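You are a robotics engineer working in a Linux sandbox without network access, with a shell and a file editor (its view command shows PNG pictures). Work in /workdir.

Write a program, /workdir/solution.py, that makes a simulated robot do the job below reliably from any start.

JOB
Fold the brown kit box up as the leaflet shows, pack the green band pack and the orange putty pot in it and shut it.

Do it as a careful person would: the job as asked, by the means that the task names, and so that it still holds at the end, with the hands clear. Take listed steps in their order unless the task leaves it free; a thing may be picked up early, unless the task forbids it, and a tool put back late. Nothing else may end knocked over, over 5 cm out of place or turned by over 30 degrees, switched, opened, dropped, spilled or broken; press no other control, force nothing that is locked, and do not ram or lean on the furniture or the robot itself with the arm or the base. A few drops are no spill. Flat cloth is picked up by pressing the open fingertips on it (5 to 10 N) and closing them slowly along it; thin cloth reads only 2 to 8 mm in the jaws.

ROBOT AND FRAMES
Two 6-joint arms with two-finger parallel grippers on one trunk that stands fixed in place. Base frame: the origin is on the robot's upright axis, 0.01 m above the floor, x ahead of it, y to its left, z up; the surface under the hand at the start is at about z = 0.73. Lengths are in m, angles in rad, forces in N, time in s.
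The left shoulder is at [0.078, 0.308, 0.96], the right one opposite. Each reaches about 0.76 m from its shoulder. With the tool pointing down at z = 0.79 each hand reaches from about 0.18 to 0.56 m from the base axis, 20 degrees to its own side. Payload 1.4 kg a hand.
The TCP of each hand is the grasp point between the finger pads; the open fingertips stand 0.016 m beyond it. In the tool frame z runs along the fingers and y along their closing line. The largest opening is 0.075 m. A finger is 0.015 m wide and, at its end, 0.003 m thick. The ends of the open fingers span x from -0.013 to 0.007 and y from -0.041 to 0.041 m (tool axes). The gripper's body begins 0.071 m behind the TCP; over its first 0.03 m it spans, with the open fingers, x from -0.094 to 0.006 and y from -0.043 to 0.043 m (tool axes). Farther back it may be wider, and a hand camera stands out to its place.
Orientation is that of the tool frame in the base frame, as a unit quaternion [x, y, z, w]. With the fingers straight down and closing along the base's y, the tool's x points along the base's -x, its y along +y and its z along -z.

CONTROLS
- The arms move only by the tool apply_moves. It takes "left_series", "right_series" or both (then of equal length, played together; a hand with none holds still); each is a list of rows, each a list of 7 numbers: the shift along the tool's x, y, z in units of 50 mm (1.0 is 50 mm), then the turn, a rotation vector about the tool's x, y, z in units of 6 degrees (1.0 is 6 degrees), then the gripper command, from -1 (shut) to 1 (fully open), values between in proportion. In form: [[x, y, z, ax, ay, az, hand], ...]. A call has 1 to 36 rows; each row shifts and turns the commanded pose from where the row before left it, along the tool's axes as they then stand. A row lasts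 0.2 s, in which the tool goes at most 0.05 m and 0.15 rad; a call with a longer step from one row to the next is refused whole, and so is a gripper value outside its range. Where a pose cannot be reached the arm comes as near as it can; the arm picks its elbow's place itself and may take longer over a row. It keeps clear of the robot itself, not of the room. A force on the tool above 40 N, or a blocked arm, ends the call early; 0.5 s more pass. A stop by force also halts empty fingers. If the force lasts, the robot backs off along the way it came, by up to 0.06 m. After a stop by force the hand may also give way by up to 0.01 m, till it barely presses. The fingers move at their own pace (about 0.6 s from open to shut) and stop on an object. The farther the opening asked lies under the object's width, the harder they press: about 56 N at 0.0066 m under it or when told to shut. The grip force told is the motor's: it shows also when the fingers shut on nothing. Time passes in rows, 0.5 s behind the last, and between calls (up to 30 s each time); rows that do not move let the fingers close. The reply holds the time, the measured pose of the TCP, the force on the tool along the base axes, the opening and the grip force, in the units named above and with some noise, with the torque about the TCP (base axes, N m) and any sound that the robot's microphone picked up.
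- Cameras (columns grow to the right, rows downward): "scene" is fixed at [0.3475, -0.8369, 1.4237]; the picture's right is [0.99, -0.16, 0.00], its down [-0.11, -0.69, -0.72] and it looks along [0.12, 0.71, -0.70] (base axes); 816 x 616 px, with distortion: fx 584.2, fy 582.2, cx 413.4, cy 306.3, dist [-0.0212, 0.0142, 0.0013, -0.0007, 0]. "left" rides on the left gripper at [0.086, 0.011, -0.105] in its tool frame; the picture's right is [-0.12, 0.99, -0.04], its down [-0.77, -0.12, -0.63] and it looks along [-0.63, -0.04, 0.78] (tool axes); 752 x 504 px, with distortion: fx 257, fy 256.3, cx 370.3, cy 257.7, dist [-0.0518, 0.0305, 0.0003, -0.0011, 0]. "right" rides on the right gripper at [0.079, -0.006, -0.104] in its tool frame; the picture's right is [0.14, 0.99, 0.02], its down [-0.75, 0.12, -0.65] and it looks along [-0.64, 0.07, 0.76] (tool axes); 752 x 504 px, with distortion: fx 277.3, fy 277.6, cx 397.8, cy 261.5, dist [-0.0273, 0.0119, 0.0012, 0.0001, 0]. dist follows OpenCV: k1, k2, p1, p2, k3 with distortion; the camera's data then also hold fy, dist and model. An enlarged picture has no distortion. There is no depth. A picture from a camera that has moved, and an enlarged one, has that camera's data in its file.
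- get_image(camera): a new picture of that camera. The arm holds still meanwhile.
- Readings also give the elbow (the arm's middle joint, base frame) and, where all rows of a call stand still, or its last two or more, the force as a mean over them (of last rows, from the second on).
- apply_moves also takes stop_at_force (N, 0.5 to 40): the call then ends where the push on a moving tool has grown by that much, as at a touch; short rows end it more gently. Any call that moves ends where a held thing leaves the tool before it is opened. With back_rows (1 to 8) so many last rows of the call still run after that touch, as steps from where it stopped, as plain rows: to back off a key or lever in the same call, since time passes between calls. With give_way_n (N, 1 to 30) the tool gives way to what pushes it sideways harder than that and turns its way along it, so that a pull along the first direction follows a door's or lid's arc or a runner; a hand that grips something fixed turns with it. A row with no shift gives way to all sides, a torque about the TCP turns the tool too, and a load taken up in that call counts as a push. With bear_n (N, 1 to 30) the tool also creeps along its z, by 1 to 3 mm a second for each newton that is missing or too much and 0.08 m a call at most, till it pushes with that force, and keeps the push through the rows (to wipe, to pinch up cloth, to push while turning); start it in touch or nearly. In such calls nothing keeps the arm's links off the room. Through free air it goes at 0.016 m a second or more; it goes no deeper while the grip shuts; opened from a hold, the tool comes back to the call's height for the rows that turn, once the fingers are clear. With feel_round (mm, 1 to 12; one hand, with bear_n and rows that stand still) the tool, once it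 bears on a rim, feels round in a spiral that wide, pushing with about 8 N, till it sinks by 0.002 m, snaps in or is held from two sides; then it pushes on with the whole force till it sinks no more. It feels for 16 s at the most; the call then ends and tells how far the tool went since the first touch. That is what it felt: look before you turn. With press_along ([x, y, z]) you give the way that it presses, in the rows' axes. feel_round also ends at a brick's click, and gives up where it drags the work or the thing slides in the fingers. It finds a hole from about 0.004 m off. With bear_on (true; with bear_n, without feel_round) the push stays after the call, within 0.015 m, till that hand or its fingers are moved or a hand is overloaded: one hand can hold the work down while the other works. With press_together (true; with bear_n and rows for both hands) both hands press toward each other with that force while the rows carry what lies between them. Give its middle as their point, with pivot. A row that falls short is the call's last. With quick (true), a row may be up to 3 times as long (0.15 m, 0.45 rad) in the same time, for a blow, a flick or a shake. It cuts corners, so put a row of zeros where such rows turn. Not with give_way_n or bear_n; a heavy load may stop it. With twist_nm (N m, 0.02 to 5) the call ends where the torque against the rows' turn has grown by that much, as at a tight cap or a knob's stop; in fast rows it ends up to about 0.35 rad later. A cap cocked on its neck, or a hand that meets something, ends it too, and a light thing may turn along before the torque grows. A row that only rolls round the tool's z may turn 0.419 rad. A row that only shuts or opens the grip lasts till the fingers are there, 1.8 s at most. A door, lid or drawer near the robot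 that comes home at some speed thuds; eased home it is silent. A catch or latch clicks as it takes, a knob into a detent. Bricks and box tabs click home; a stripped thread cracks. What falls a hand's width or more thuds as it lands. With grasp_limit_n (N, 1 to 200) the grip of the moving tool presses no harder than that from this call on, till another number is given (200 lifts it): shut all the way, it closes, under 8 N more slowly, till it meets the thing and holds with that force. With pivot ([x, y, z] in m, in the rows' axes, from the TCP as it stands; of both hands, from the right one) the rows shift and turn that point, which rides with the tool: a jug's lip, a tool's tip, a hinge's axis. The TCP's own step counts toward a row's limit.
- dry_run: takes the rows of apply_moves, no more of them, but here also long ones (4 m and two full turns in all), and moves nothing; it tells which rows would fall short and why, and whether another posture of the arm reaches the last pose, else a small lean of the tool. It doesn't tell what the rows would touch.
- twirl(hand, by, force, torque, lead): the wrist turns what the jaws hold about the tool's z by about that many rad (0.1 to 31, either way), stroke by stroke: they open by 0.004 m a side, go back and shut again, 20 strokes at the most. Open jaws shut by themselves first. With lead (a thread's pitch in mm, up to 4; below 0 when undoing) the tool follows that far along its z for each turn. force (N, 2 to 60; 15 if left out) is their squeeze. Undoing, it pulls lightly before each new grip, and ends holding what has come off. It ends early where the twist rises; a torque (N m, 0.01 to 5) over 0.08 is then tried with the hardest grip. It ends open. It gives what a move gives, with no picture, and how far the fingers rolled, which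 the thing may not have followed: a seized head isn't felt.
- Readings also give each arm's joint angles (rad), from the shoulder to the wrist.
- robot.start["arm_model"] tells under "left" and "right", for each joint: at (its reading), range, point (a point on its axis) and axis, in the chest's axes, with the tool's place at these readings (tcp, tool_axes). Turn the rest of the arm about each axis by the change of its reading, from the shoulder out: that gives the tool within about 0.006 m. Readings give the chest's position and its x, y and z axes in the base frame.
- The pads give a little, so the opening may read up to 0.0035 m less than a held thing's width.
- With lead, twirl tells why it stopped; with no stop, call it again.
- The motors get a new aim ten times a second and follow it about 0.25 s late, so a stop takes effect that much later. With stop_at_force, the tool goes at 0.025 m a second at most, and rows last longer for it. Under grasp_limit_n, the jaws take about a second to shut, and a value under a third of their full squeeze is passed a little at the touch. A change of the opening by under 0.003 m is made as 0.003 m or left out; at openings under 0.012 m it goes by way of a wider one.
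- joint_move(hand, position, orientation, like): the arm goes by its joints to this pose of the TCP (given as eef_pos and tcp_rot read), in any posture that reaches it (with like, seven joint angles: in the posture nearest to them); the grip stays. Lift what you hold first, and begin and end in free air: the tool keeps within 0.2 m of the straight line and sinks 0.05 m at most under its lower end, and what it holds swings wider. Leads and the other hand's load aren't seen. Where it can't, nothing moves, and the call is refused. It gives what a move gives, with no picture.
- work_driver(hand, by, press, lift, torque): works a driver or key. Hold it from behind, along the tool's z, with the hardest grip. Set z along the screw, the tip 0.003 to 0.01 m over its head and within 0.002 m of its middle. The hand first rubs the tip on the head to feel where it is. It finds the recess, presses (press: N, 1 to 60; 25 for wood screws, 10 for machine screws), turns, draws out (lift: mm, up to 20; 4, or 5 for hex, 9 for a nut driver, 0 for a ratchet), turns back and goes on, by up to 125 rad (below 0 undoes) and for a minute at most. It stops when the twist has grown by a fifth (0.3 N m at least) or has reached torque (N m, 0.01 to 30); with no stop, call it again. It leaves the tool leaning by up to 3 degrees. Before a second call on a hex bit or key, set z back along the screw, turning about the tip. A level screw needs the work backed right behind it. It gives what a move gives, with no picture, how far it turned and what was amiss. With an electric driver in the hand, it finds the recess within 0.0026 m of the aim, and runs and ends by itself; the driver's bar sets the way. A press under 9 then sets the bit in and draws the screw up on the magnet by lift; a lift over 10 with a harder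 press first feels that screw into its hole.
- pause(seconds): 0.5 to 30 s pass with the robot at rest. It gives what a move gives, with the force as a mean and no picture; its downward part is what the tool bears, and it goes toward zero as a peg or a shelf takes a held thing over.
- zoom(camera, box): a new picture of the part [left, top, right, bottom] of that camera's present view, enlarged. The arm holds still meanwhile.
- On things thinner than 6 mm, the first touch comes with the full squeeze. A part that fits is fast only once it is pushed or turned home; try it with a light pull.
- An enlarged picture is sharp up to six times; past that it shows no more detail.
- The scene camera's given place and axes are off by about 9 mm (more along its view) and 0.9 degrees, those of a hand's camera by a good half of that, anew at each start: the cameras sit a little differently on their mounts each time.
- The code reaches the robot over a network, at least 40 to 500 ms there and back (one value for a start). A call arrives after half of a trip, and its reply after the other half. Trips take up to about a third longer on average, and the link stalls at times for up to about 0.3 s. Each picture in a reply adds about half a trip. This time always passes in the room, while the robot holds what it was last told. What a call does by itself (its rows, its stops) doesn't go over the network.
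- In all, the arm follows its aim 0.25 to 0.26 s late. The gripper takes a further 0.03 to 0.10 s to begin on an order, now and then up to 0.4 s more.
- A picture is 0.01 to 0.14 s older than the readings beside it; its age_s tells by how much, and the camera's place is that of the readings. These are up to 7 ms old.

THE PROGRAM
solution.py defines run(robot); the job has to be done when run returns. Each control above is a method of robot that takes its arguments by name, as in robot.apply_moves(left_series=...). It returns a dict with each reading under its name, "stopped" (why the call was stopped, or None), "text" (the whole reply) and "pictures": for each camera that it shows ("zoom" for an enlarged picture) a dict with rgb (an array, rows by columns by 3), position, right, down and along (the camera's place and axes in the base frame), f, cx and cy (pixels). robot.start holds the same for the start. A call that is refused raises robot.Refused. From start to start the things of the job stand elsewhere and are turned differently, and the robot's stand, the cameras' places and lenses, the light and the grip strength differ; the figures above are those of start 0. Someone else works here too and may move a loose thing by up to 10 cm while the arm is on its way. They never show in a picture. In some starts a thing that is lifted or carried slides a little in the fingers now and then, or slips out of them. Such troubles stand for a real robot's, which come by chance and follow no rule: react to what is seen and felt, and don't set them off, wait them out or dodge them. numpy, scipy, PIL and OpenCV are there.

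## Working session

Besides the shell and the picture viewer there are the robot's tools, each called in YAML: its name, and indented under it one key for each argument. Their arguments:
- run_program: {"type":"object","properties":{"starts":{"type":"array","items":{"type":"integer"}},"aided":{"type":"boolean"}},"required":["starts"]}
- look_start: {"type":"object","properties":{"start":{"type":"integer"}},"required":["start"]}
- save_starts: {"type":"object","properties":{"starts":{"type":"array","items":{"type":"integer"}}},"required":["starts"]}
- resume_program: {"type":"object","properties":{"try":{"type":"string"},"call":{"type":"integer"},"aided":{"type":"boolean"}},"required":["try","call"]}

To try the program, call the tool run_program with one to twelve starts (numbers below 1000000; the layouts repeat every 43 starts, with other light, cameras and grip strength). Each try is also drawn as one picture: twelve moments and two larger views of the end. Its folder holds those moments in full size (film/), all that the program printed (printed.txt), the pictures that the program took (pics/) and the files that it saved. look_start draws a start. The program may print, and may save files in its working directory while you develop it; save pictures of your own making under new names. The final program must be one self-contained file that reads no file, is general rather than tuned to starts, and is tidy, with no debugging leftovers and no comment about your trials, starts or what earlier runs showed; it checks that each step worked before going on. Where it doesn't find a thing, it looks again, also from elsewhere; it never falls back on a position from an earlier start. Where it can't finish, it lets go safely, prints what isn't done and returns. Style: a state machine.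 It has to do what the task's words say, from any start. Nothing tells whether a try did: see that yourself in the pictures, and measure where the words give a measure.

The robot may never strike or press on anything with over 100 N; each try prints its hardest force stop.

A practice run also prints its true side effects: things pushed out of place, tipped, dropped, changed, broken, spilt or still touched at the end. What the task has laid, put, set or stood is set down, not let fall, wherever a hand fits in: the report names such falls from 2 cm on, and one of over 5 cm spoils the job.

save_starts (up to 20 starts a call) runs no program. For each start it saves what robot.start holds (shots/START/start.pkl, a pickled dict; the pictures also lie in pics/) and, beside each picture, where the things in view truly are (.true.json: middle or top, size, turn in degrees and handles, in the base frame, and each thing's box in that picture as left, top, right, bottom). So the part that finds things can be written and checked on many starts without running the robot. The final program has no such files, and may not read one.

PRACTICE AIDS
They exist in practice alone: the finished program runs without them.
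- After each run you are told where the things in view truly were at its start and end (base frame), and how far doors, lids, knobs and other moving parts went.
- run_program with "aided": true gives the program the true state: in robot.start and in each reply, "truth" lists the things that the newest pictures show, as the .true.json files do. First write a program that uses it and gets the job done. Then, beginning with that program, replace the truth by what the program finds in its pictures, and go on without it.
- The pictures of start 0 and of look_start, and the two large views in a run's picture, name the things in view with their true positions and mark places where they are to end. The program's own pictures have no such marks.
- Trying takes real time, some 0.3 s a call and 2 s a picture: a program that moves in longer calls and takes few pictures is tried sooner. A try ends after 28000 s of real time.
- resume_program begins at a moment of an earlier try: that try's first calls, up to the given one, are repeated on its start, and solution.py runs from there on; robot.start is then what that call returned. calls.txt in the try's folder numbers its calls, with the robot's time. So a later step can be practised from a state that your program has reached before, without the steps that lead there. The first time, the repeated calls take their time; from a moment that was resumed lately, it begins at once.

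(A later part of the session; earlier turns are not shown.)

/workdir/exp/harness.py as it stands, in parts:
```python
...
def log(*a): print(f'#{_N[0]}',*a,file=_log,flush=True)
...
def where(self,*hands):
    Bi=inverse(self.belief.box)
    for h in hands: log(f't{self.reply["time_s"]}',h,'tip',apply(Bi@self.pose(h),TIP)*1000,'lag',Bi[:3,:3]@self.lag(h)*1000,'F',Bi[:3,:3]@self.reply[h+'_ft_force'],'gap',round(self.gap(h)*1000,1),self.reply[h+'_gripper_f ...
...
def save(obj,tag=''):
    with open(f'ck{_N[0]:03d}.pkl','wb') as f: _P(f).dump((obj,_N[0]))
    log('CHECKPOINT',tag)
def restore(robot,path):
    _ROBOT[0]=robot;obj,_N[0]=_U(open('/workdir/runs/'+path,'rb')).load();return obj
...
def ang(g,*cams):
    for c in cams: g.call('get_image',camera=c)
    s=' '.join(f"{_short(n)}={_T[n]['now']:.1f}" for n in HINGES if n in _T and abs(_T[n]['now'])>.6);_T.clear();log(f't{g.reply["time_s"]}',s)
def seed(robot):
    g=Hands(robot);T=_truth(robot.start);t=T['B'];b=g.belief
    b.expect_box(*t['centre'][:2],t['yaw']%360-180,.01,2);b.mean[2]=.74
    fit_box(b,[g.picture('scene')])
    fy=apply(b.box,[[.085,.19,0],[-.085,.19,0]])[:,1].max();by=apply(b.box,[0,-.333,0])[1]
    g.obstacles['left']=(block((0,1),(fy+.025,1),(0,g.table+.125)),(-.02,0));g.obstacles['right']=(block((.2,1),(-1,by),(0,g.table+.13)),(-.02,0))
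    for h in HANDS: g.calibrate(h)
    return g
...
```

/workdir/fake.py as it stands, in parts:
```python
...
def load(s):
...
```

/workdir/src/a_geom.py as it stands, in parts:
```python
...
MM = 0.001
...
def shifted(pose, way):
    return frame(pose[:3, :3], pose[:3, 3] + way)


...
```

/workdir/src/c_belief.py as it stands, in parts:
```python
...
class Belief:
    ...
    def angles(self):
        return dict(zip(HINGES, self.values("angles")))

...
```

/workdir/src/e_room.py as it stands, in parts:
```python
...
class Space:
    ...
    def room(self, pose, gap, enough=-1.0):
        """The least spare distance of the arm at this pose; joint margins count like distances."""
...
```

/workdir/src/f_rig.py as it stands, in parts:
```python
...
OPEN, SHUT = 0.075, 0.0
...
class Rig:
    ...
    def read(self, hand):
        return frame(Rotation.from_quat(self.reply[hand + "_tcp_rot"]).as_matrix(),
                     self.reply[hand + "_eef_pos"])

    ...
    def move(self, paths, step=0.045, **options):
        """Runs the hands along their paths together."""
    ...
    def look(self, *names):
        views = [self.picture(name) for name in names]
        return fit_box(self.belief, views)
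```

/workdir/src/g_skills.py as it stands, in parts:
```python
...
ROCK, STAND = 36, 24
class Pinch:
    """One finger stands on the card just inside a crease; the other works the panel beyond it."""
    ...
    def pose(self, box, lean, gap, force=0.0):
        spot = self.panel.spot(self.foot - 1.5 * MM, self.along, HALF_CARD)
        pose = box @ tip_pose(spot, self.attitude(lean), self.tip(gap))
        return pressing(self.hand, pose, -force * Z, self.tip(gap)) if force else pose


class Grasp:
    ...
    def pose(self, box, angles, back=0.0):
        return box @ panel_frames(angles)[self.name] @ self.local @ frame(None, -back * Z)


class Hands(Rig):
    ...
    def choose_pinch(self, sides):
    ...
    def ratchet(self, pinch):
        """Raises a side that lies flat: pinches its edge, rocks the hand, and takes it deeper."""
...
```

```bash
cd /workdir && cat src/g_skills.py exp/harness.py exp/e9.py
```

```text
# ----------------------------------------------------------------------------
# Handling card
# ----------------------------------------------------------------------------

AJAR, LOOSE, BACK = 0.04, 0.02, 0.05
ROCK, STAND = 36, 24


class Pinch:
    """One finger stands on the card just inside a crease; the other works the panel beyond it."""

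    def __init__(self, hand, name, along, flip, pitch):
        self.hand, self.name, self.panel = hand, name, PANELS[name]
        self.along, self.flip, self.pitch = along, flip, pitch
        self.foot = self.panel.length + 5 * MM - OPEN

    def attitude(self, lean):
        across = self.flip * self.panel.outward
        return (spin(self.panel.axis, lean) @ spin(self.panel.outward, self.pitch)
                @ np.array([np.cross(Z, across), across, -Z]).T)

    def tip(self, gap):
        """The standing fingertip; the working one for a negative gap."""
        return lowest_tip(self.attitude(0), -self.flip * (gap / 2 + np.sign(gap) * 1.5 * MM))

    def pose(self, box, lean, gap, force=0.0):
        spot = self.panel.spot(self.foot - 1.5 * MM, self.along, HALF_CARD)
        pose = box @ tip_pose(spot, self.attitude(lean), self.tip(gap))
        return pressing(self.hand, pose, -force * Z, self.tip(gap)) if force else pose


class Grasp:
    """A panel held by its faces."""

    def __init__(self, hand, name, out, along, slant, flip):
        self.hand, self.name = hand, name
        panel = PANELS[name]
        ahead = spin(Z, slant) @ -panel.outward
        rot = np.array([np.cross(flip * Z, ahead), flip * Z, ahead]).T
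        self.local = tip_pose(panel.spot(out, along), rot)
        outline = (panel.outline[:, :2] / MM).astype(np.float32)
        self.firm = all(cv2.pointPolygonTest(outline, tuple(point[:2] / MM), True) > 2
                        for point in apply(self.local, [TIP + 4 * MM * Z, TIP - 24 * MM * Z]))

    def pose(self, box, angles, back=0.0):
        return box @ panel_frames(angles)[self.name] @ self.local @ frame(None, -back * Z)


class Hands(Rig):
    """The ways in which the robot handles the box."""

    springback = 24.0

    def choose_pinch(self, sides):
        options, box = [], self.belief.box
        for hand in HANDS:
            space = self.space(hand, beside=[])
            for side, along, flip, pitch in itertools.product(
                    sides, (0, 0.03, -0.03, 0.06, -0.06), (1, -1), (0, 12, -12, 24, -24, 36, -36)):
                pinch = Pinch(hand, side, along, flip, pitch)
                checks = [(space, pinch.pose(box, lean, OPEN), OPEN) for lean in (-4, ROCK + 5)]
                options.append((abs(pitch) * 0.25 * MM + abs(along) * 0.03, checks, pinch))
        return roomiest(options)

    def ratchet(self, pinch):
        """Raises a side that lies flat: pinches its edge, rocks the hand, and takes it deeper."""
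        hand, belief, length = pinch.hand, self.belief, pinch.panel.length
        self.park(OTHER[hand])
        self.travel(hand, shifted(pinch.pose(belief.box, -3, OPEN), 0.035 * Z), OPEN)
        self.look(hand)
        self.land(hand, pinch.pose(belief.box, -3, OPEN))
        self.felt_height(hand, pinch.tip(-OPEN), -HALF_CARD)
        self.move({hand: [pinch.pose(belief.box, -2.5, OPEN, STAND), 0.035]}, 0.008, grasp_limit_n=12)
        self.where(hand)
        gap = self.gap(hand)
        if gap < length + 3 * MM:
            raise Trouble("the finger missed the edge of the %s side" % pinch.name)
        pinch.foot = length - gap
        slide = apply(self.pose(hand), pinch.tip(gap)) - apply(pinch.pose(belief.box, 0, gap), pinch.tip(gap))
        belief.expect_box(*(belief.box[:2, 3] + slide[:2]), belief.yaw, 0.003, 1.5)
        box = belief.box
        for stroke in range(5):
            self.move({hand: [pinch.pose(box, lean, gap - 3 * MM, STAND)
                              for lean in np.linspace(0, ROCK, 8)]}, 0.02)
            gap = self.opening[hand] = self.gap(hand)
            self.where(hand);ang(self,hand)
            self.move({hand: [(pinch.pose(box, ROCK - 5, OPEN, 15), OPEN), OPEN,
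                              *(pinch.pose(box, lean, OPEN, 12) for lean in (20, 10, 0)),
                              pinch.pose(box, 0, OPEN), shifted(pinch.pose(box, 0, OPEN), 5 * MM * Z)]},
                      0.012, grasp_limit_n=200)
            if gap < 0.04:
                break
            pinch.foot, gap = -20 * MM, OPEN - 5 * MM
            stance = pinch.pose(box, 0, OPEN)
            self.move({hand: [shifted(stance, 5 * MM * Z), shifted(stance, -2 * MM * Z),
                              pinch.pose(box, 0, gap, STAND), 0.035]}, 0.008, grasp_limit_n=12)
            gap = self.gap(hand)
            self.where(hand)
        self.move({hand: [shifted(self.aim(hand), 0.07 * Z)]}, 0.03)
        belief.expect(pinch.name, 72, 15)

    def choose_grasp(self, hands, names, stages, beside=None, cost=lambda grasp: 0):
        """A grasp that has room at every stage: a pose of the box and its changed angles."""
        options = []
        for hand, name in itertools.product(hands, names):
            panel = PANELS[name]
            places = [(self.space(hand, angles, [name], beside, box),
                       box @ panel_frames({**self.belief.angles, **angles})[name]) for box, angles in stages]
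            half = np.ptp(panel.slab @ panel.axis) / 2
            alongs = np.linspace(22 * MM - half, half - 22 * MM, int(half / 0.03) * 2 + 1)
            for out, along, slant, flip in itertools.product(
                    (0.3, 0.5, 0.7), alongs, range(-120, 121, 15), (1, -1)):
                grasp = Grasp(hand, name, out * panel.length, along, slant, flip)
                if grasp.firm:
                    checks = [(space, place @ grasp.local, 3 * MM) for space, place in places]
                    checks += [(*checks[0][:2], AJAR), (*checks[-1][:2], LOOSE)]
                    checks += [(space, pose @ frame(None, -BACK * Z), gap) for space, pose, gap in checks[-2:]]
                    upright = min(-pose[2, 2] for _, pose, _ in checks)
                    options.append((6 * MM * (1 - upright) + abs(along) * 0.02 + cost(grasp), checks, grasp))
        return roomiest(options)

    def take(self, grasp):
        hand, belief = grasp.hand, self.belief
        if self.holder is None:
            self.park(OTHER[hand])
        self.travel(hand, grasp.pose(belief.box, belief.angles, BACK), AJAR)
        self.look(hand)
        self.move({hand: [grasp.pose(belief.box, belief.angles, back) for back in (BACK - 5 * MM, 0)] + [SHUT]}, 0.02)
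        self.where(hand)
        if not 0.3 * MM < self.gap(hand) < 0.014:
            raise Trouble("the fingers missed the %s" % grasp.name)

    def let_go(self, hand):
        pose = self.pose(hand)
        self.move({hand: [pose, LOOSE, pose @ frame(None, -0.07 * Z)]}, 0.02)

    def carry(self, grasp, goal):
        """Folds the box to these angles by the panel that is held."""
        start = self.belief.angles
        count = int(max(abs(goal[name] - start[name]) for name in goal) / 7) + 1
        path = [grasp.pose(self.belief.box, {**start, **{n: start[n] + (a - start[n]) * share for n, a in goal.items()}})
                for share in np.arange(1, count + 1) / count]
        self.move({grasp.hand: path + [SHUT]}, 0.03)
        for name, angle in goal.items():
            self.belief.expect(name, angle, 5)

    def bend(self, hands, name, goal, beside=None):
        """Creases a panel past the goal, so that it springs back to it."""
        box, start = self.belief.box, self.belief.angles[name]
        peak = goal + self.springback * np.sign(goal - start)
        grasp = self.choose_grasp(hands, [name], [(box, {name: a}) for a in (start, (start + peak) / 2, peak, goal)], beside)
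        self.take(grasp)
        self.carry(grasp, {name: peak})
        self.where(grasp.hand);ang(self,grasp.hand)
        self.carry(grasp, {name: goal})
        self.let_go(grasp.hand)
        self.look(grasp.hand, "scene")

    def hold_down(self, hand, spots, away):
        box, space, options = self.belief.box, self.space(hand, beside=[]), []
        for (x, y), yaw, lean, towards in itertools.product(spots, range(0, 360, 30), (15, 28), (0, -45, 45)):
            rot = attitude(yaw, away + towards, lean)
            pose = tip_pose((x * MM, y * MM, HALF_CARD), rot, lowest_tip(rot))
            options.append(((lean + abs(towards) / 3) * 0.2 * MM + 3 * MM * abs(rot[1, 0]), [(space, box @ pose, SHUT)], pose))
        pose = roomiest(options)
        tip = lowest_tip(pose[:3, :3])
        self.park(OTHER[hand])
        self.travel(hand, shifted(box @ pose, 0.03 * Z), SHUT)
        self.look(hand)
        self.land(hand, self.belief.box @ pose)
        self.felt_height(hand, tip, HALF_CARD)
        self.move({hand: [pressing(hand, self.belief.box @ pose, -15 * Z, tip)]}, 0.01)
        self.where(hand)
        self.holder = hand

    def lift_off(self):
        hand, self.holder = self.holder, None
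        self.move({hand: [self.pose(hand), shifted(self.pose(hand), 0.04 * Z)]}, 0.015)

    def viewpoint(self, hand, target, turn, sway, height):
        way = (target - SHOULDER[hand]) * [1, 1, 0]
        bearing = np.degrees(np.arctan2(way[1], way[0]))
        space, options = self.space(hand), []
        for back, lean, higher in itertools.product((0, 0.04, 0.08, 0.12, -0.04), (5, 20, 35), (0, 0.03, 0.06)):
            rot = spin(unit(way), sway) @ attitude(bearing + turn, bearing + 180, lean)
            pose = tip_pose(target - unit(way) * back + (height + higher) * Z, rot)
            options.append((abs(back) / 10 + lean * 0.1 * MM + higher / 10, [(space, pose, OPEN)], pose))
        return roomiest(options)

    def calibrate(self, hand):
        self.park(OTHER[hand])
        views = []
        for spot, turn, sway, height in (((0, 0, 0), 70, 15, 0.16), ((0.04, 0, 0), 0, 0, 0.19),
                                         ((0.06, 0.04, 0), -70, -15, 0.1)):
            self.travel(hand, self.viewpoint(hand, apply(self.belief.box, spot), turn, sway, height), OPEN)
            views.append(self.picture(hand))
        find_fingertips(self.belief, hand, views)
        for view in views:
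            fit_box(self.belief, [view])


import pickle, os, time, traceback, copy, base64
np.set_printoptions(precision=1,suppress=True,linewidth=200)
_log=open('log.txt','w');_N=[0];_T={}
def log(*a): print(f'#{_N[0]}',*a,file=_log,flush=True)
_NAMES={'right side':'near','left side':'far','back wall':'back','front wall':'front','wall top':'rim','inner wall':'inner','lid':'lid','lid flap':'flap','right lid wing':'near wing','left lid wing':'far wing','right back ear':'near back ear','left back ear':'far back ear','right front ear':'near front ear','left front ear':'far front ear','brown kit box':'B'}
def _short(n): return ''.join(w[0] for w in n.split()) if ' ' in n else n
def _truth(r):
    T={}
    for t in r.get('truth') or []:
        n=t['name'].replace('brown kit box ','');T[_NAMES.get(n,n)]=t
    return T
_call=Rig.call
def call(self,control,**a):
    r=_call(self,control,**a);_N[0]+=1
    if control in('get_image','zoom'): _T.update(_truth(r))
    elif control!='dry_run':
        ex=[l for l in r['text'].split('\n') if not l.startswith(('left_','right_','time_s','chest','left joints','right joints'))]
        if ex or r['stopped']: log('TEXT',r['stopped'],ex)
    return r
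Rig.call=call
def where(self,*hands):
    Bi=inverse(self.belief.box)
    for h in hands: log(f't{self.reply["time_s"]}',h,'tip',apply(Bi@self.pose(h),TIP)*1000,'lag',Bi[:3,:3]@self.lag(h)*1000,'F',Bi[:3,:3]@self.reply[h+'_ft_force'],'gap',round(self.gap(h)*1000,1),self.reply[h+'_gripper_force'],'tilt',np.degrees((Bi@self.pose(h))[:2,2]*-1))
Rig.where=where
def _vget(self):
    d={k:v for k,v in self.__dict__.items() if k not in('smooth','debug','rgb','hidden')}
    d['jpg']=cv2.imencode('.jpg',self.rgb,[cv2.IMWRITE_JPEG_QUALITY,96,cv2.IMWRITE_JPEG_SAMPLING_FACTOR,cv2.IMWRITE_JPEG_SAMPLING_FACTOR_444])[1];d['hid']=cv2.imencode('.png',self.hidden)[1];return d
def _vset(d):
    v=View.__new__(View);d=dict(d);v.rgb=cv2.imdecode(d.pop('jpg'),1);v.hidden=cv2.imdecode(d.pop('hid'),0);v.__dict__.update(d);v.smooth=cv2.GaussianBlur(v.rgb.astype(np.float32),(0,0),0.8)+8;return v
_fit=fit_box
def fit_box(belief,views,*a,**k):
    pickle.dump(dict(belief=copy.deepcopy(belief.__dict__),views=[_vget(v) for v in views],truth=dict(_T),a=a,k=k),open(f'fit{_N[0]:03d}.pkl','wb'))
    out=_fit(belief,views,*a,**k);A=belief.angles
    s=' '.join(f"{_short(n)}={A[n]:.0f}"+(f"~{belief.doubt(n):.0f}" if belief.doubt(n)>2 else '')+(f"/{_T[n]['now']:.0f}" if n in _T else '') for n in HINGES if abs(A[n])>1.5 or abs(_T.get(n,{}).get('now',0))>1.5)
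    b=_T.get('B')
    log('fit',' '.join(f'{v.name[0]}{m:.0f}/{t:.0f}' for v,(m,t) in zip(views,out)),'box',(belief.box[:3,3]*1000).round(0),f'{belief.yaw:.1f}',*(['d',((belief.box[:3,3]-b['centre'])*1000).round(0),round((belief.yaw-b['yaw'])%360-180),f"tilt{b['tilt']}" if b['tilt'] else ''] if b else []),s)
    _T.clear()
    return out
class _P(pickle.Pickler):
    def persistent_id(s,o):
        if o is _ROBOT[0]: return ('robot',)
        if isinstance(o,View): return ('view',_vget(o))
        if isinstance(o,type) and globals().get(o.__name__) is o and o.__module__==__name__: return ('cls',o.__name__)
class _U(pickle.Unpickler):
    def persistent_load(s,p): return _ROBOT[0] if p[0]=='robot' else _vset(p[1]) if p[0]=='view' else globals()[p[1]]
_ROBOT=[None]
def save(obj,tag=''):
    with open(f'ck{_N[0]:03d}.pkl','wb') as f: _P(f).dump((obj,_N[0]))
    log('CHECKPOINT',tag)
def restore(robot,path):
    _ROBOT[0]=robot;obj,_N[0]=_U(open('/workdir/runs/'+path,'rb')).load();return obj
def peek(rig,*names):
    """a fit that starts from the true angles"""
    views=[rig.picture(n) for n in names or ['scene']]
    for n in HINGES:
        if n in _T and abs(_T[n]['now']-rig.belief.angles[n])>1: rig.belief.expect(n,_T[n]['now'],1)
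    rig.belief.loosen_box(.004,1.5);fit_box(rig.belief,views)
def run(robot):
    _ROBOT[0]=robot
    try: main(robot)
    except Exception: log(traceback.format_exc())
def ang(g,*cams):
    for c in cams: g.call('get_image',camera=c)
    s=' '.join(f"{_short(n)}={_T[n]['now']:.1f}" for n in HINGES if n in _T and abs(_T[n]['now'])>.6);_T.clear();log(f't{g.reply["time_s"]}',s)
def seed(robot):
    g=Hands(robot);T=_truth(robot.start);t=T['B'];b=g.belief
    b.expect_box(*t['centre'][:2],t['yaw']%360-180,.01,2);b.mean[2]=.74
    fit_box(b,[g.picture('scene')])
    fy=apply(b.box,[[.085,.19,0],[-.085,.19,0]])[:,1].max();by=apply(b.box,[0,-.333,0])[1]
    g.obstacles['left']=(block((0,1),(fy+.025,1),(0,g.table+.125)),(-.02,0));g.obstacles['right']=(block((.2,1),(-1,by),(0,g.table+.13)),(-.02,0))
    for h in HANDS: g.calibrate(h)
    return g
Rig.look=peek
def main(robot):
    g=seed(robot) if 'FAKE' in globals() else restore(robot,'016_start0/ck015.pkl')
    todo=['near','far']
    while todo:
        p=g.choose_pinch(todo);todo.remove(p.name)
        g.ratchet(p);g.look(p.hand,'scene');save(g)
        g.bend(HANDS,p.name,88,[]);save(g)
    g.hold_down('left',[(0,110),(-50,110)],90)
    for e in('near','far'): g.bend(['right'],e+' back ear',90)
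    g.lift_off();save(g)
    g.hold_down('right',[(0,-160),(-50,-160)],270)
    for e in('near','far'): g.bend(['left'],e+' front ear',90)
    g.lift_off();save(g)
```

```bash
cd /workdir && cat fake.py exp/fakehooks.py mk last dev.py tmp/t3.py; ls runs start0 start0/pics; cat shots/0/pics/*scene*.true.json | head -c 5000
```

```text
"""offline kinematic stand-in: python3 fake.py starts... (uses solution.py); no physics, no vision"""
import os;os.environ["OMP_NUM_THREADS"]=os.environ["OPENBLAS_NUM_THREADS"]="1"
import sys,pickle,glob,json,os,time
import numpy as np
from scipy.spatial.transform import Rotation as Ro
def load(s):
    os.makedirs(f'/workdir/tmp/fake{s}',exist_ok=True);os.chdir(f'/workdir/tmp/fake{s}')
    G={'__name__':'sol'};exec(compile(open('/workdir/solution.py').read(),'/workdir/solution.py','exec'),G)
    st=pickle.load(open(f'/workdir/shots/{s}/start.pkl','rb'));T={}
    for f in glob.glob(f'/workdir/shots/{s}/pics/*.true.json'):
        d=json.load(open(f))
        for t in (d if isinstance(d,list) else d.get('things',d)): T[t['name']]=t
    st['truth']=list(T.values())
    class R:
        start=st;Refused=ValueError
        def __init__(s): s.r={k:v for k,v in st.items() if k!='truth'};s.r['text']='';s.r['stopped']=None;s.r['pictures']=dict(st['pictures'],zoom=st['pictures']['scene'])
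        def apply_moves(s,**a):
            s.r=dict(s.r)
            for h in('left','right'):
                rows=a.get(h+'_series',[])
                for row in rows:
                    assert np.linalg.norm(row[:3])<=1.001 and np.linalg.norm(row[3:6])*6<=8.6,row
                    q=Ro.from_quat(s.r[h+'_tcp_rot']);s.r[h+'_eef_pos']=s.r[h+'_eef_pos']+q.apply(row[:3])*.05
                    s.r[h+'_tcp_rot']=(q*Ro.from_rotvec(np.radians(row[3:6])*6)).as_quat();s.r[h+'_finger_gap']=(row[6]+1)/2*.075
                    if G['solve_joints'](h,G['frame'](Ro.from_quat(s.r[h+'_tcp_rot']).as_matrix(),s.r[h+'_eef_pos']))[1]<-.02: G['log']('FAKE SHORT',h,G['solve_joints'](h,G['frame'](Ro.from_quat(s.r[h+'_tcp_rot']).as_matrix(),s.r[h+'_eef_pos'])))
                if rows: n=len(rows)
            s.r['time_s']=round(s.r['time_s']+n*.2+1,1);return s.r
        def get_image(s,**a): return s.r
        zoom=pause=get_image
    G['fit_box']=lambda b,v,*a,**k:[(100,100)]*len(v);G['find_fingertips']=lambda *a:True;G['save']=lambda *a:0
    Rig=G['Rig'];Rig.picture=lambda s,n:s.scene
    Rig.land=lambda s,h,p,*a,**k:s.move({h:[p]});Rig.felt_height=lambda *a:0
    G['FAKE']=True
    if os.path.exists('/workdir/exp/fakehooks.py'): exec(compile(open('/workdir/exp/fakehooks.py').read(),'/workdir/exp/fakehooks.py','exec'),G)
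    return G,R()
def one(s):
    G,r=load(s);t=time.time();G['run'](r);G['_log'].close()
    L=open('log.txt').read().split('\n')
    rooms=[l.split()[2] for l in L if ' roomiest ' in l]
    out=f"{s} cpu{time.time()-t:.0f} t{r.r['time_s']:.0f} n{G['_N'][0]} short{sum('FAKE SHORT' in l for l in L)} "+' '.join(f'{float(x):.0f}' for x in rooms)
    if any('Traceback' in l for l in L): out+='\n   '+' > '.join(l.split(', ')[-1][3:]+':'+l.split(', ')[-2][5:] for l in L if l.startswith('  File'))+' '+[l for l in L if l.strip()][-1]
    return out
if __name__=='__main__':
    from multiprocessing import Pool
    for o in Pool(2).imap(one,[int(a) for a in sys.argv[1:]] or range(20)): print(o,flush=True)
_ra=Hands.ratchet
def _rat(s,p):
    n=[0]
    def gap(h):
        v=Rig.gap(s,h)
        if h==p.hand and abs(v-.035)<1e-4:
            n[0]+=1
            if n[0]<10: return .066
        return v
    s.gap=gap;_ra(s,p);del s.gap
Hands.ratchet=_rat
_gap=Rig.gap
Rig.gap=lambda s,h:max(_gap(s,h),.002)
#!/bin/bash
cd /workdir; cat src/[a-z]_*.py exp/harness.py "$@" > solution.py; python3 -m py_compile solution.py
#!/bin/bash
ls -d /workdir/runs/* | tail -${1:-1} | head -1
import glob,pickle,sys,json,time,os
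for f in sorted(glob.glob('/workdir/src/[a-z]_*.py')): exec(compile(open(f).read(),f,'exec'))
np.set_printoptions(precision=2,suppress=True,linewidth=200)
def dbg(view,scale=1):
    im=view.rgb[...,::-1].copy();sk,miss,top,met=view.debug
    for p,f,m in zip(sk.pixels,sk.free,met):
        cv2.circle(im,tuple(int(round(x*16)) for x in p),20,((0,255,0) if f else (255,255,0)) if m else ((0,0,255) if f else (255,0,255)),-1,cv2.LINE_AA,4)
    return im
def tile(ims,cols=3,w=600,out='/workdir/tmp/m.png'):
    h=max(int(i.shape[0]*w/i.shape[1]) for i in ims);rows=(len(ims)+cols-1)//cols;M=np.zeros((rows*h,cols*w,3),'u1')
    for k,i in enumerate(ims):
        i=cv2.resize(i,(w,int(i.shape[0]*w/i.shape[1])),interpolation=cv2.INTER_AREA);M[k//cols*h:k//cols*h+i.shape[0],k%cols*w:k%cols*w+w]=i
    cv2.imwrite(out,M)
import sys;sys.path.insert(0,'/workdir')
from fake import *
G,r=load(15);S=G['Space'];ro=S.route
def route(s,a,b,gap):
    try: return ro(s,a,b,gap)
    except Exception:
        q=[G['solve_joints'](s.hand,p)[0] for p in (a,b)];print(q)
        for p in s.sweep(q): print(round(s.room(p,gap)*1000),np.unravel_index(s.last.argmin(),s.last.shape))
        raise
S.route=route
G['run'](r);print(open('log.txt').read()[-600:])
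runs:
001_start0
003_start0
004_start0
005_start0
005_start11
005_start7
006_start15
007_start15
008_start15
009_start15
010_start15
011_start15
012_start15
013_start15
014_start15
015_start0
015_start15
016_start0
017_start0
018_start0

start0:
pics

start0/pics:
000_left.json
000_left.png
000_right.json
000_right.png
000_scene.json
000_scene.png
{"time_s": 0.0, "things": [{"name": "brown kit box", "centre": [0.387, -0.178, 0.732], "size": [0.183, 0.163, 0.003], "yaw": -168.0, "tilt": 0, "foot_top_z": [0.73, 0.733], "box": [315, 291, 454, 387]}, {"name": "green band pack", "centre": [0.556, 0.026, 0.749], "size": [0.1, 0.046, 0.018], "yaw": 94.0, "tilt": 0, "foot_top_z": [0.74, 0.758], "box": [440, 224, 476, 261]}, {"name": "brown kit box inside", "top": [0.388, -0.18, 0.733], "size": [0.156, 0.126], "yaw": -168.0}, {"name": "orange putty pot", "centre": [0.591, -0.101, 0.752], "size": [0.056, 0.056, 0.024], "yaw": 96.0, "tilt": 0, "foot_top_z": [0.74, 0.764], "box": [477, 267, 510, 296]}, {"name": "blue lead", "centre": [0.452, 0.393, 0.743], "corners": [[0.659, 0.394, 0.747], [0.245, 0.39, 0.747], [0.245, 0.39, 0.747], [0.659, 0.394, 0.747]], "top_z": 0.747, "box": [398, 146, 467, 157]}, {"name": "brown kit box right side", "centre": [0.272, -0.202, 0.732], "moves": "turns", "axis": [-0.2, 0.98, 0.0], "pivot": [0.298, -0.197, 0.732], "now": -0.0, "shut_open": [90.0, 0.0], "box": [284, 319, 340, 397]}, {"name": "red lead", "centre": [0.452, 0.361, 0.743], "corners": [[0.659, 0.363, 0.747], [0.245, 0.359, 0.747], [0.245, 0.359, 0.747], [0.659, 0.363, 0.747]], "top_z": 0.747}, {"name": "brown kit box back wall", "centre": [0.409, -0.284, 0.732], "moves": "turns", "axis": [-0.98, -0.2, 0.0], "pivot": [0.404, -0.258, 0.732], "now": 0.0, "shut_open": [90.0, 0.0], "box": [340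, 355, 468, 416]}, {"name": "brown kit box right back ear", "centre": [0.294, -0.307, 0.732], "handles": [[0.302, -0.329, 0.732]], "moves": "turns", "axis": [-0.98, -0.2, 0.0], "pivot": [0.287, -0.279, 0.732], "now": -0.0, "shut_open": [90.0, 0.0], "box": [307, 387, 349, 426]}, {"name": "black lead", "centre": [0.453, 0.33, 0.743], "corners": [[0.66, 0.332, 0.747], [0.246, 0.328, 0.747], [0.246, 0.328, 0.747], [0.66, 0.332, 0.747]], "top_z": 0.747}, {"name": "brown kit box front wall", "centre": [0.366, -0.072, 0.732], "moves": "turns", "axis": [0.98, 0.2, 0.0], "pivot": [0.371, -0.098, 0.732], "now": 0.1, "shut_open": [90.0, 0.0], "box": [307, 273, 417, 317]}, {"name": "brown kit box right front ear", "centre": [0.25, -0.097, 0.732], "handles": [[0.25, -0.074, 0.732]], "moves": "turns", "axis": [0.98, 0.2, 0.0], "pivot": [0.255, -0.126, 0.732], "now": 0.1, "shut_open": [90.0, 0.0], "box": [280, 296, 313, 326]}, {"name": "blue plug", "centre": [0.223, 0.39, 0.747], "size": [0.014, 0.014, 0.048], "yaw": 90.0, "tilt": 90, "foot_top_z": [0.74, 0.754]}, {"name": "red plug", "centre": [0.224, 0.359, 0.747], "size": [0.014, 0.014, 0.048], "yaw": -88.0, "tilt": 90, "foot_top_z": [0.74, 0.754]}, {"name": "yellow lead", "centre": [0.453, 0.299, 0.743], "corners": [[0.66, 0.301, 0.747], [0.246, 0.297, 0.747], [0.246, 0.297, 0.747], [0.66, 0.301, 0.747]], "top_z": 0.747}, {"name": "brown kit box wall top", "centre": [0.36, -0.043, 0.732], "moves": "turns", "axis": [0.98, 0.2, 0.0], "pivot": [0.36, -0.046, 0.732], "now": 0.0, "shut_open": [90.0, 0.0], "box": [308, 271, 404, 296]}]}
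```

View /workdir/start0/pics/000_scene.png

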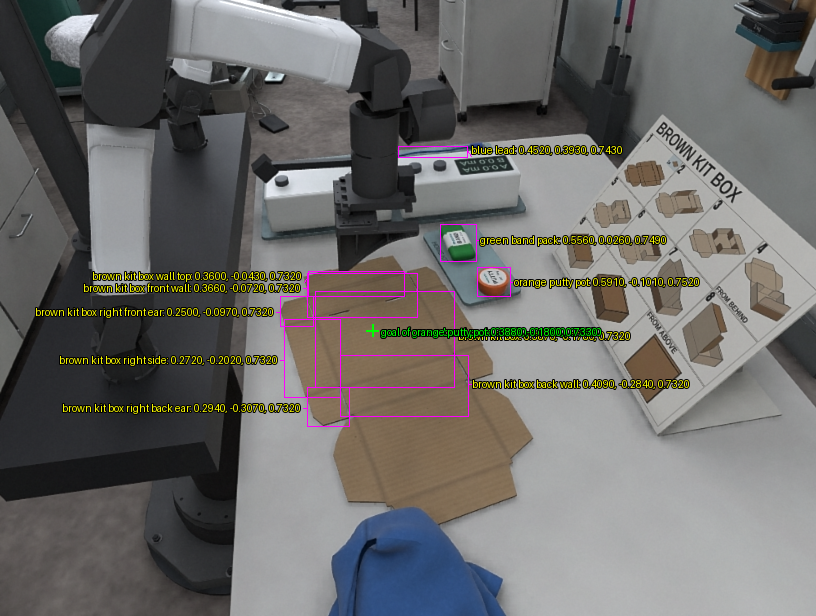

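```bash
cd /workdir && cat > tmp/t4.py <<'EOF'
import sys;sys.path.insert(0,'/workdir')
from fake import *
G,r=load(int(sys.argv[1]));ro=G['roomiest']
names=list(G['PANELS'])+['platform','o1','o2','o3','o4']+['arm']*40
def roomiest(options,least=-.003):
    try: return ro(options,least)
    except Exception:
        res=[]
        for cost,checks,result in options:
            rs=[]
            for s,p,g in checks:
                v=s.room(p,g);i=np.unravel_index(s.last.argmin(),s.last.shape)
                q,m=G['solve_joints'](s.hand,p)
                why=f'{i[0]}-{names[i[1]]}' if abs(s.last.min()-v)<1e-6 else ('J%d'%np.argmin(np.minimum(q-G['JOINT_LOW'],G['JOINT_HIGH']-q)) if abs((m-.05)*.1-v)<1e-4 else 'T')
                rs.append((v,why))
            res.append((min(rs)[0],rs,result))
        res.sort(key=lambda x:-x[0])
        for v,rs,result in res[:4]:
            print(getattr(result,'hand',''),getattr(result,'name',''),' '.join(f'{a*1000:.0f}:{w}' for a,w in rs))
        raise
G['roomiest']=roomiest
G['run'](r);print(open('log.txt').read()[-100:])
EOF
for s in 0 2 3 13; do python3 tmp/t4.py $s; done
```

```text
left far -8:T -5:11-far front ear -9:T -4:11-far front ear -8:T -4:11-far front ear 1:12-o1 4:12-o1
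left far -14:J2 2:4-far front ear 2:5-far front ear 2:4-far front ear -14:J2 7:5-far front ear -15:12-o1 -10:12-o1
left far -16:J2 10:4-far front ear 9:4-far front ear 9:4-far front ear -16:J2 12:5-far front ear -16:12-o1 -10:12-o1
left far -17:T -12:T -19:T -12:T -17:T -12:T 2:12-o1 4:12-o1
aise Trouble("no hand has room for the next step")
sol.Trouble: no hand has room for the next step


left far -26:12-far front ear -26:12-far front ear -26:12-far front ear -26:12-far front ear -26:12-far front ear -26:12-far front ear -20:12-o1 -14:12-o1
left far -26:12-far front ear -26:12-far front ear -26:12-far front ear -26:12-far front ear -26:12-far front ear -26:12-far front ear -19:12-o1 -14:12-o1
left far -26:12-far front ear -26:12-far front ear -26:12-far front ear -26:12-far front ear -26:12-far front ear -26:12-far front ear -14:12-far front ear -15:12-far front ear
left far -26:12-far front ear -26:12-far front ear -26:12-far front ear -26:12-far front ear -26:12-far front ear -26:12-far front ear -14:12-far front ear -14:12-far front ear
aise Trouble("no hand has room for the next step")
sol.Trouble: no hand has room for the next step


right near back ear -19:17-arm -19:2-near -21:16-platform -19:2-near -19:17-arm -21:2-near -15:16-arm -15:10-platform
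right near back ear -24:17-arm -17:2-near -21:16-platform -17:2-near -24:17-arm -19:2-near -26:16-arm -23:10-platform
right near back ear -32:17-arm -14:2-near -30:9-platform -15:10-platform -32:17-arm -20:0-near -36:16-arm -31:10-platform
right near back ear 5:0-near 4:0-near -51:J5 -14:J5 15:12-platform -14:J5 1:12-platform -20:J5
aise Trouble("no hand has room for the next step")
sol.Trouble: no hand has room for the next step


right near back ear -21:17-arm -20:2-near -30:9-platform -20:2-near -21:17-arm -21:2-near -18:16-arm -34:10-platform
right near back ear -29:17-arm -17:2-near -42:9-platform -25:10-platform -29:17-arm -25:10-platform -30:16-arm -41:10-platform
right near back ear -18:12-platform 4:0-near -48:J5 -11:J5 -18:12-platform -11:J5 -38:12-platform -17:J5
right near back ear -18:12-platform 15:0-near -50:J5 -14:J5 -18:12-platform -14:J5 -45:12-platform -20:J5
aise Trouble("no hand has room for the next step")
sol.Trouble: no hand has room for the next step
```

```bash
cd /workdir && python3 - <<'EOF'
s=open('src/g_skills.py').read()
s=s.replace("""        for stroke in range(5):
            self.move({hand: [pinch.pose(box, lean, gap - 3 * MM, STAND)
                              for lean in np.linspace(0, ROCK, 8)]}, 0.02)""","""        for rock in (ROCK, ROCK, 24, 24, 24, 24):
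            self.move({hand: [pinch.pose(box, lean, gap - 3 * MM, STAND)
                              for lean in np.linspace(0, rock, 8)]}, 0.02)""")
s=s.replace("""(pinch.pose(box, ROCK - 5, OPEN, 15), OPEN), OPEN,
                              *(pinch.pose(box, lean, OPEN, 12) for lean in (20, 10, 0)),""","""(pinch.pose(box, rock - 5, OPEN, 15), OPEN), OPEN,
                              *(pinch.pose(box, lean, OPEN, 12) for lean in (rock / 2, rock / 4, 0)),""")
s=s.replace("""            if gap < 0.04:
                break""","""            self.look(hand);box=belief.box
            if gap < 0.04:
                break""")
open('src/g_skills.py','w').write(s)
EOF
cat > exp/e10.py <<'EOF'
def main(robot):
    g=seed(robot) if 'FAKE' in globals() else restore(robot,'016_start0/ck015.pkl')
    todo=['near','far']
    while todo:
        p=g.choose_pinch(todo);todo.remove(p.name);log(p.hand,p.name,p.along,p.flip,p.pitch)
        g.ratchet(p);g.look(p.hand,'scene');save(g)
EOF
./mk exp/e10.py
```

```text
(no output)
```

resume_program:
  try: "016_start0"
  call: 15
  aided: true

```text
start 0: the program ran to its end; ended at 124 s after 38 calls; force stops 1, the hardest at 40 N; side effects: kit box is still touched; kit box right side is still touched; picture: runs/019_start0/film.png
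truly, at the start (base frame, m): brown kit box middle [0.387, -0.178, 0.732], turned -168.0 degrees; green band pack middle [0.556, 0.026, 0.749], turned 94.0 degrees; brown kit box inside top [0.388, -0.18, 0.733], turned -168.0 degrees; orange putty pot middle [0.591, -0.101, 0.752], turned 96.0 degrees; blue lead middle [0.452, 0.393, 0.743]; brown kit box right side middle [0.272, -0.202, 0.732], turned to -0.0 degrees (shut 90.0, open 0.0); red lead middle [0.452, 0.361, 0.743]; brown kit box back wall middle [0.409, -0.284, 0.732], turned to 0.0 degrees (shut 90.0, open 0.0); brown kit box right back ear middle [0.294, -0.307, 0.732], turned to -0.0 degrees (shut 90.0, open 0.0); black lead middle [0.453, 0.33, 0.743]; brown kit box front wall middle [0.366, -0.072, 0.732], turned to 0.1 degrees (shut 90.0, open 0.0); brown kit box right front ear middle [0.25, -0.097, 0.732], turned to 0.1 degrees (shut 90.0, open 0.0); blue plug middle [0.223, 0.39, 0.747], turned 90.0 degrees; red plug middle [0.224, 0.359, 0.747], turned -88.0 degrees; yellow lead middle [0.453, 0.299, 0.743]; brown kit box wall top middle [0.36, -0.043, 0.732], turned to 0.0 degrees (shut 90.0, open 0.0)
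truly, at the end (base frame, m): brown kit box middle [0.38, -0.184, 0.732], turned -167.0 degrees; green band pack middle [0.556, 0.026, 0.749], turned 94.0 degrees; brown kit box inside top [0.38, -0.186, 0.733], turned -167.0 degrees; orange putty pot middle [0.591, -0.101, 0.752], turned 96.0 degrees; brown kit box right side middle [0.278, -0.208, 0.755], turned to 61.9 degrees (shut 90.0, open 0.0); brown kit box right back ear middle [0.303, -0.313, 0.755], turned to 0.2 degrees (shut 90.0, open 0.0); brown kit box back wall middle [0.405, -0.29, 0.732], turned to 0.1 degrees (shut 90.0, open 0.0); brown kit box right front ear middle [0.254, -0.104, 0.755], turned to 0.1 degrees (shut 90.0, open 0.0); brown kit box front wall middle [0.355, -0.079, 0.732], turned to 0.0 degrees (shut 90.0, open 0.0); brown kit box right lid wing middle [0.325, -0.418, 0.732], turned to -0.0 degrees (shut 90.0, open 0.0); brown kit box wall top middle [0.348, -0.05, 0.732], turned to 0.0 degrees (shut 90.0, open 0.0); brown kit box lid middle [0.428, -0.39, 0.732], turned to 0.5 degrees (shut 90.0, open 0.0); brown kit box left side middle [0.493, -0.157, 0.74], turned to 17.9 degrees (shut 90.0, open 0.0); brown kit box inner wall middle [0.341, -0.021, 0.732], turned to 0.0 degrees (shut 90.0, open 0.0); brown kit box left back ear middle [0.518, -0.262, 0.74], turned to 0.0 degrees (shut 90.0, open 0.0); brown kit box left front ear middle [0.469, -0.053, 0.74], turned to 0.0 degrees (shut 90.0, open 0.0)
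truly, parts that move: brown kit box right side turns from 90 (shut) to 0 (open) degrees: -0 at the start, -0 to 66.3 on the way, 61.9 at the end; brown kit box back wall turns from 90 (shut) to 0 (open) degrees: 0 at the start, 0 to 0.1 on the way, 0.1 at the end; brown kit box right back ear turns from 90 (shut) to 0 (open) degrees: -0 at the start, -0 to 0.2 on the way, 0.2 at the end; brown kit box front wall turns from 90 (shut) to 0 (open) degrees: 0.1 at the start, 0 to 0.1 on the way, 0 at the end; brown kit box right front ear turns from 90 (shut) to 0 (open) degrees: 0.1 at the start, 0.1 to 0.1 on the way, 0.1 at the end; brown kit box wall top turns from 90 (shut) to 0 (open) degrees: 0 at the start, 0 to 0 on the way, 0 at the end; brown kit box left side turns from 90 (shut) to 0 (open) degrees: -0 at the start, -0 to 18 on the way, 17.9 at the end; brown kit box left front ear turns from 90 (shut) to 0 (open) degrees: 0 at the start, 0 to 0 on the way, 0 at the end
```

```bash
cd /workdir && cat $(./last)/log.txt
```

```text
#15 roomiest 20.0
#15 right far 0 1 0
#17 fit r98/98 box [ 373. -178.  732.] 12.3 d [-14.  -0.   0.] 0  
#23 t48.0 right tip [110.9  -0.3  -2.7] lag [-1.1 -1.4  3.8] F [-8.1 -1.8  7.9] gap 74.9 0.1 tilt [3.2 0.4]
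#23 felt 2.9
#24 t54.5 right tip [111.1  -3.   -4.3] lag [-17.8  17.3  16. ] F [-2.9  0.6 24. ] gap 65.7 12.4 tilt [2.2 0.8]
#25 t58.1 right tip [82.8 -1.2  3.8] lag [66.2 17.1 41.4] F [ 1.5  1.3 22.8] gap 35.7 0.0 tilt [-29.4   0.6]
#26 t58.1 far=18.0
#28 fit r66/83 box [ 372. -181.  731.] 12.3 d [-12.  -1.  -1.] 0  far=18/18
#31 fit r107/107 s280/314 box [ 371. -181.  731.] 12.2 d [-13.  -1.  -1.] 0  far=18/18
#31 CHECKPOINT 
#31 roomiest 19.1
#31 right near -0.03 -1 0
#33 fit r100/102 box [ 366. -178.  733.] 12.5 d [-18.   2.   1.] 0  far=19/18
#36 t73.2 right tip [-111.8  -31.2   -1.1] lag [-3.4 -1.9  0.2] F [ 0.3 -2.5 14.9] gap 74.9 0.0 tilt [-2.4  0.1]
#36 felt 0.2
#37 t80.1 right tip [-119.6  -33.5   -2.8] lag [32.2 15.2  6.8] F [ 3.7  3.2 18.2] gap 68.0 10.0 tilt [-0.9  0.8]
#38 t82.5 right tip [-91.9 -31.9  14.6] lag [-56.7  16.4  34.4] F [-3.9 -0.4 28.5] gap 62.3 7.7 tilt [31.6  0.2]
#39 t82.5 near=46.9 far=18.0
#41 fit r84/86 box [ 358. -182.  733.] 13.1 d [-20.   1.   1.] 1  near=20/19 far=19/18
#42 t94.0 right tip [-114.   -33.8   -0.8] lag [24.4 14.9  6. ] F [ 0.4 -0.4 18.7] gap 65.7 9.6 tilt [1.4 0.8]
#43 t96.2 right tip [-95.4 -35.7  14.4] lag [-65.4  12.6  35.1] F [-5.8 -0.5 24.2] gap 55.9 8.6 tilt [33.   1.3]
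#44 t96.2 near=66.0 far=18.0
#46 fit r82/83 box [ 358. -180.  733.] 13.6 d [-19.   4.   1.] 1  near=31/31 far=19/18
#47 t107.8 right tip [-113.2  -35.3   -1. ] lag [25.2 13.3  5.8] F [ 1.9 -0.1 21.5] gap 61.9 10.5 tilt [1.5 1.1]
#48 t110.1 right tip [-99.  -37.4   9.6] lag [-40.9  12.6  17.7] F [-5.1 -1.  20.9] gap 53.6 8.0 tilt [23.1  1.7]
#49 t110.1 near=64.7 far=18.0
#51 fit r81/82 box [ 357. -181.  733.] 13.8 d [-19.   3.   1.] 1  near=32/32 far=19/18
#52 t120.9 right tip [-114.1  -33.7   -0.8] lag [24.1 14.9  6. ] F [ 1.7 -1.4 19.6] gap 59.7 7.8 tilt [1.7 1.1]
#53 TEXT stopped in row 8 (right hand): the force on the tool passed its limit at 40 N (the readings are from after the stop); the commanded pose is now the measured one ['stops so far: 1, the hardest at 40 N', 'stopped in row 8 (right hand): the force on the tool passed its limit at 40 N (the readings are from after the stop); the commanded pose is now the measured one']
#53 Traceback (most recent call last):
  File "solution.py", line 1211, in run
    try: main(robot)
         ~~~~^^^^^^^
  File "solution.py", line 1230, in main
    g.ratchet(p);g.look(p.hand,'scene');save(g)
    ~~~~~~~~~^^^
  File "solution.py", line 1032, in ratchet
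    self.move({hand: [pinch.pose(box, lean, gap - 3 * MM, STAND)
    ~~~~~~~~~^^^^^^^^^^^^^^^^^^^^^^^^^^^^^^^^^^^^^^^^^^^^^^^^^^^
                      for lean in np.linspace(0, rock, 8)]}, 0.02)
                      ^^^^^^^^^^^^^^^^^^^^^^^^^^^^^^^^^^^^^^^^^^^^
  File "solution.py", line 858, in move
    raise Trouble("a move was cut short")
<run_path>.Trouble: a move was cut short
```

```bash
cd /workdir && cat > exp/e11.py <<'EOF'
def stroke(g,pinch,rock,stand=17,grip=8.5,start=0):
    hand=pinch.hand;box=g.belief.box
    pinch.foot=-19*MM;gap=19*MM+.052*np.cos(np.radians(g.belief.angles[pinch.name]))
    stance=pinch.pose(box,start,OPEN)
    g.move({hand:[shifted(stance,6*MM*Z)]},.01)
    g.move({hand:[shifted(stance,-2*MM*Z),pinch.pose(box,start,OPEN,stand),(pinch.pose(box,start,gap,stand),gap),0.0]},0.008,grasp_limit_n=grip)
    g.where(hand)
    for a,b in zip(np.linspace(start,rock,4),np.linspace(start,rock,4)[1:]):
        gap=g.gap(hand)
        g.move({hand:[pinch.pose(box,l,gap-2*MM,stand) for l in np.linspace(a,b,5)]},.015)
        g.where(hand);ang(g,hand)
    g.opening[hand]=g.gap(hand)
    g.move({hand:[(pinch.pose(box,rock-5,OPEN,10),OPEN),OPEN,*(pinch.pose(box,l,OPEN,10) for l in np.linspace(rock-10,0,6)),pinch.pose(box,0,OPEN),shifted(pinch.pose(box,0,OPEN),5*MM*Z)]},.012,grasp_limit_n=200)
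    g.look(hand);ang(g,hand);save(g)
def main(robot):
    g=restore(robot,'019_start0/ck031.pkl')
    p=Pinch('right','far',0,1,0)
    for r in(55,45,55): stroke(g,p,r)
EOF
./mk exp/e11.py
```

```text
(no output)
```

resume_program:
  try: "019_start0"
  call: 31
  aided: true

```text
start 0: the program ran to its end; ended at 80 s after 7 calls; force stops 1, the hardest at 40 N; side effects: kit box left side is still touched; picture: runs/020_start0/film.png
truly, at the start (base frame, m): brown kit box middle [0.387, -0.178, 0.732], turned -168.0 degrees; green band pack middle [0.556, 0.026, 0.749], turned 94.0 degrees; brown kit box inside top [0.388, -0.18, 0.733], turned -168.0 degrees; orange putty pot middle [0.591, -0.101, 0.752], turned 96.0 degrees; blue lead middle [0.452, 0.393, 0.743]; brown kit box right side middle [0.272, -0.202, 0.732], turned to -0.0 degrees (shut 90.0, open 0.0); red lead middle [0.452, 0.361, 0.743]; brown kit box back wall middle [0.409, -0.284, 0.732], turned to 0.0 degrees (shut 90.0, open 0.0); brown kit box right back ear middle [0.294, -0.307, 0.732], turned to -0.0 degrees (shut 90.0, open 0.0); black lead middle [0.453, 0.33, 0.743]; brown kit box front wall middle [0.366, -0.072, 0.732], turned to 0.1 degrees (shut 90.0, open 0.0); brown kit box right front ear middle [0.25, -0.097, 0.732], turned to 0.1 degrees (shut 90.0, open 0.0); blue plug middle [0.223, 0.39, 0.747], turned 90.0 degrees; red plug middle [0.224, 0.359, 0.747], turned -88.0 degrees; yellow lead middle [0.453, 0.299, 0.743]; brown kit box wall top middle [0.36, -0.043, 0.732], turned to 0.0 degrees (shut 90.0, open 0.0)
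truly, at the end (base frame, m): brown kit box middle [0.374, -0.185, 0.732], turned -168.0 degrees; green band pack middle [0.556, 0.026, 0.749], turned 94.0 degrees; brown kit box inside top [0.375, -0.186, 0.733], turned -168.0 degrees; orange putty pot middle [0.591, -0.101, 0.752], turned 96.0 degrees; brown kit box left side middle [0.477, -0.162, 0.754], turned to 58.1 degrees (shut 90.0, open 0.0); brown kit box left back ear middle [0.5, -0.268, 0.754], turned to 0.0 degrees (shut 90.0, open 0.0); brown kit box left front ear middle [0.455, -0.057, 0.754], turned to 0.0 degrees (shut 90.0, open 0.0); brown kit box back wall middle [0.397, -0.29, 0.732], turned to 0.1 degrees (shut 90.0, open 0.0); brown kit box front wall middle [0.351, -0.079, 0.732], turned to 0.1 degrees (shut 90.0, open 0.0); brown kit box wall top middle [0.345, -0.05, 0.732], turned to -0.0 degrees (shut 90.0, open 0.0); kit goods board middle [0.57, -0.02, 0.735], turned -80.0 degrees; brown kit box inner wall middle [0.339, -0.021, 0.732], turned to 0.0 degrees (shut 90.0, open 0.0); brown kit box left lid wing middle [0.524, -0.372, 0.732], turned to -0.0 degrees (shut 90.0, open 0.0); brown kit box right side middle [0.259, -0.209, 0.732], turned to 0.1 degrees (shut 90.0, open 0.0); brown kit box lid middle [0.419, -0.391, 0.732], turned to 0.3 degrees (shut 90.0, open 0.0); brown kit box right back ear middle [0.281, -0.315, 0.732], turned to 0.2 degrees (shut 90.0, open 0.0)
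truly, parts that move: brown kit box right side turns from 90 (shut) to 0 (open) degrees: -0 at the start, -0 to 0.1 on the way, 0.1 at the end; brown kit box back wall turns from 90 (shut) to 0 (open) degrees: 0 at the start, 0 to 0.1 on the way, 0.1 at the end; brown kit box right back ear turns from 90 (shut) to 0 (open) degrees: -0 at the start, -0 to 0.2 on the way, 0.2 at the end; brown kit box front wall turns from 90 (shut) to 0 (open) degrees: 0.1 at the start, 0 to 0.1 on the way, 0.1 at the end; brown kit box right front ear turns from 90 (shut) to 0 (open) degrees: 0.1 at the start, 0.1 to 0.1 on the way, 0.1 at the end; brown kit box wall top turns from 90 (shut) to 0 (open) degrees: 0 at the start, 0 to 0 on the way, -0 at the end; brown kit box left side turns from 90 (shut) to 0 (open) degrees: -0 at the start, -0 to 61 on the way, 58.1 at the end; brown kit box left front ear turns from 90 (shut) to 0 (open) degrees: 0 at the start, 0 to 0 on the way, 0 at the end
```

```bash
cd /workdir && cat $(./last)/log.txt
```

```text
#33 t73.7 right tip [105.1  -2.9  -2. ] lag [-8.  11.6 10.6] F [ 2.5 -0.2 20.1] gap 68.0 9.7 tilt [0.2 0.6]
#34 t75.9 right tip [97.9 -4.   7.7] lag [25.4 10.4 17.6] F [ 0.4  0.1 18.7] gap 61.6 7.1 tilt [-16.9   0.7]
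#35 t75.9 far=42.8
#36 t77.8 right tip [87.1 -4.1 12. ] lag [51.   8.7 37.3] F [-0.5  0.4 23.1] gap 52.8 5.6 tilt [-31.8   0.6]
#37 t77.8 far=61.0
#38 TEXT stopped in row 4 (right hand): the force on the tool passed its limit at 40 N (the readings are from after the stop); the commanded pose is now the measured one ['stops so far: 1, the hardest at 40 N', 'stopped in row 4 (right hand): the force on the tool passed its limit at 40 N (the readings are from after the stop); the commanded pose is now the measured one']
#38 Traceback (most recent call last):
  File "solution.py", line 1211, in run
    try: main(robot)
         ~~~~^^^^^^^
  File "solution.py", line 1242, in main
    for r in(55,45,55): stroke(g,p,r)
                        ~~~~~~^^^^^^^
  File "solution.py", line 1234, in stroke
    g.move({hand:[pinch.pose(box,l,gap-2*MM,stand) for l in np.linspace(a,b,5)]},.015)
    ~~~~~~^^^^^^^^^^^^^^^^^^^^^^^^^^^^^^^^^^^^^^^^^^^^^^^^^^^^^^^^^^^^^^^^^^^^^^^^^^^^
  File "solution.py", line 858, in move
    raise Trouble("a move was cut short")
<run_path>.Trouble: a move was cut short
```

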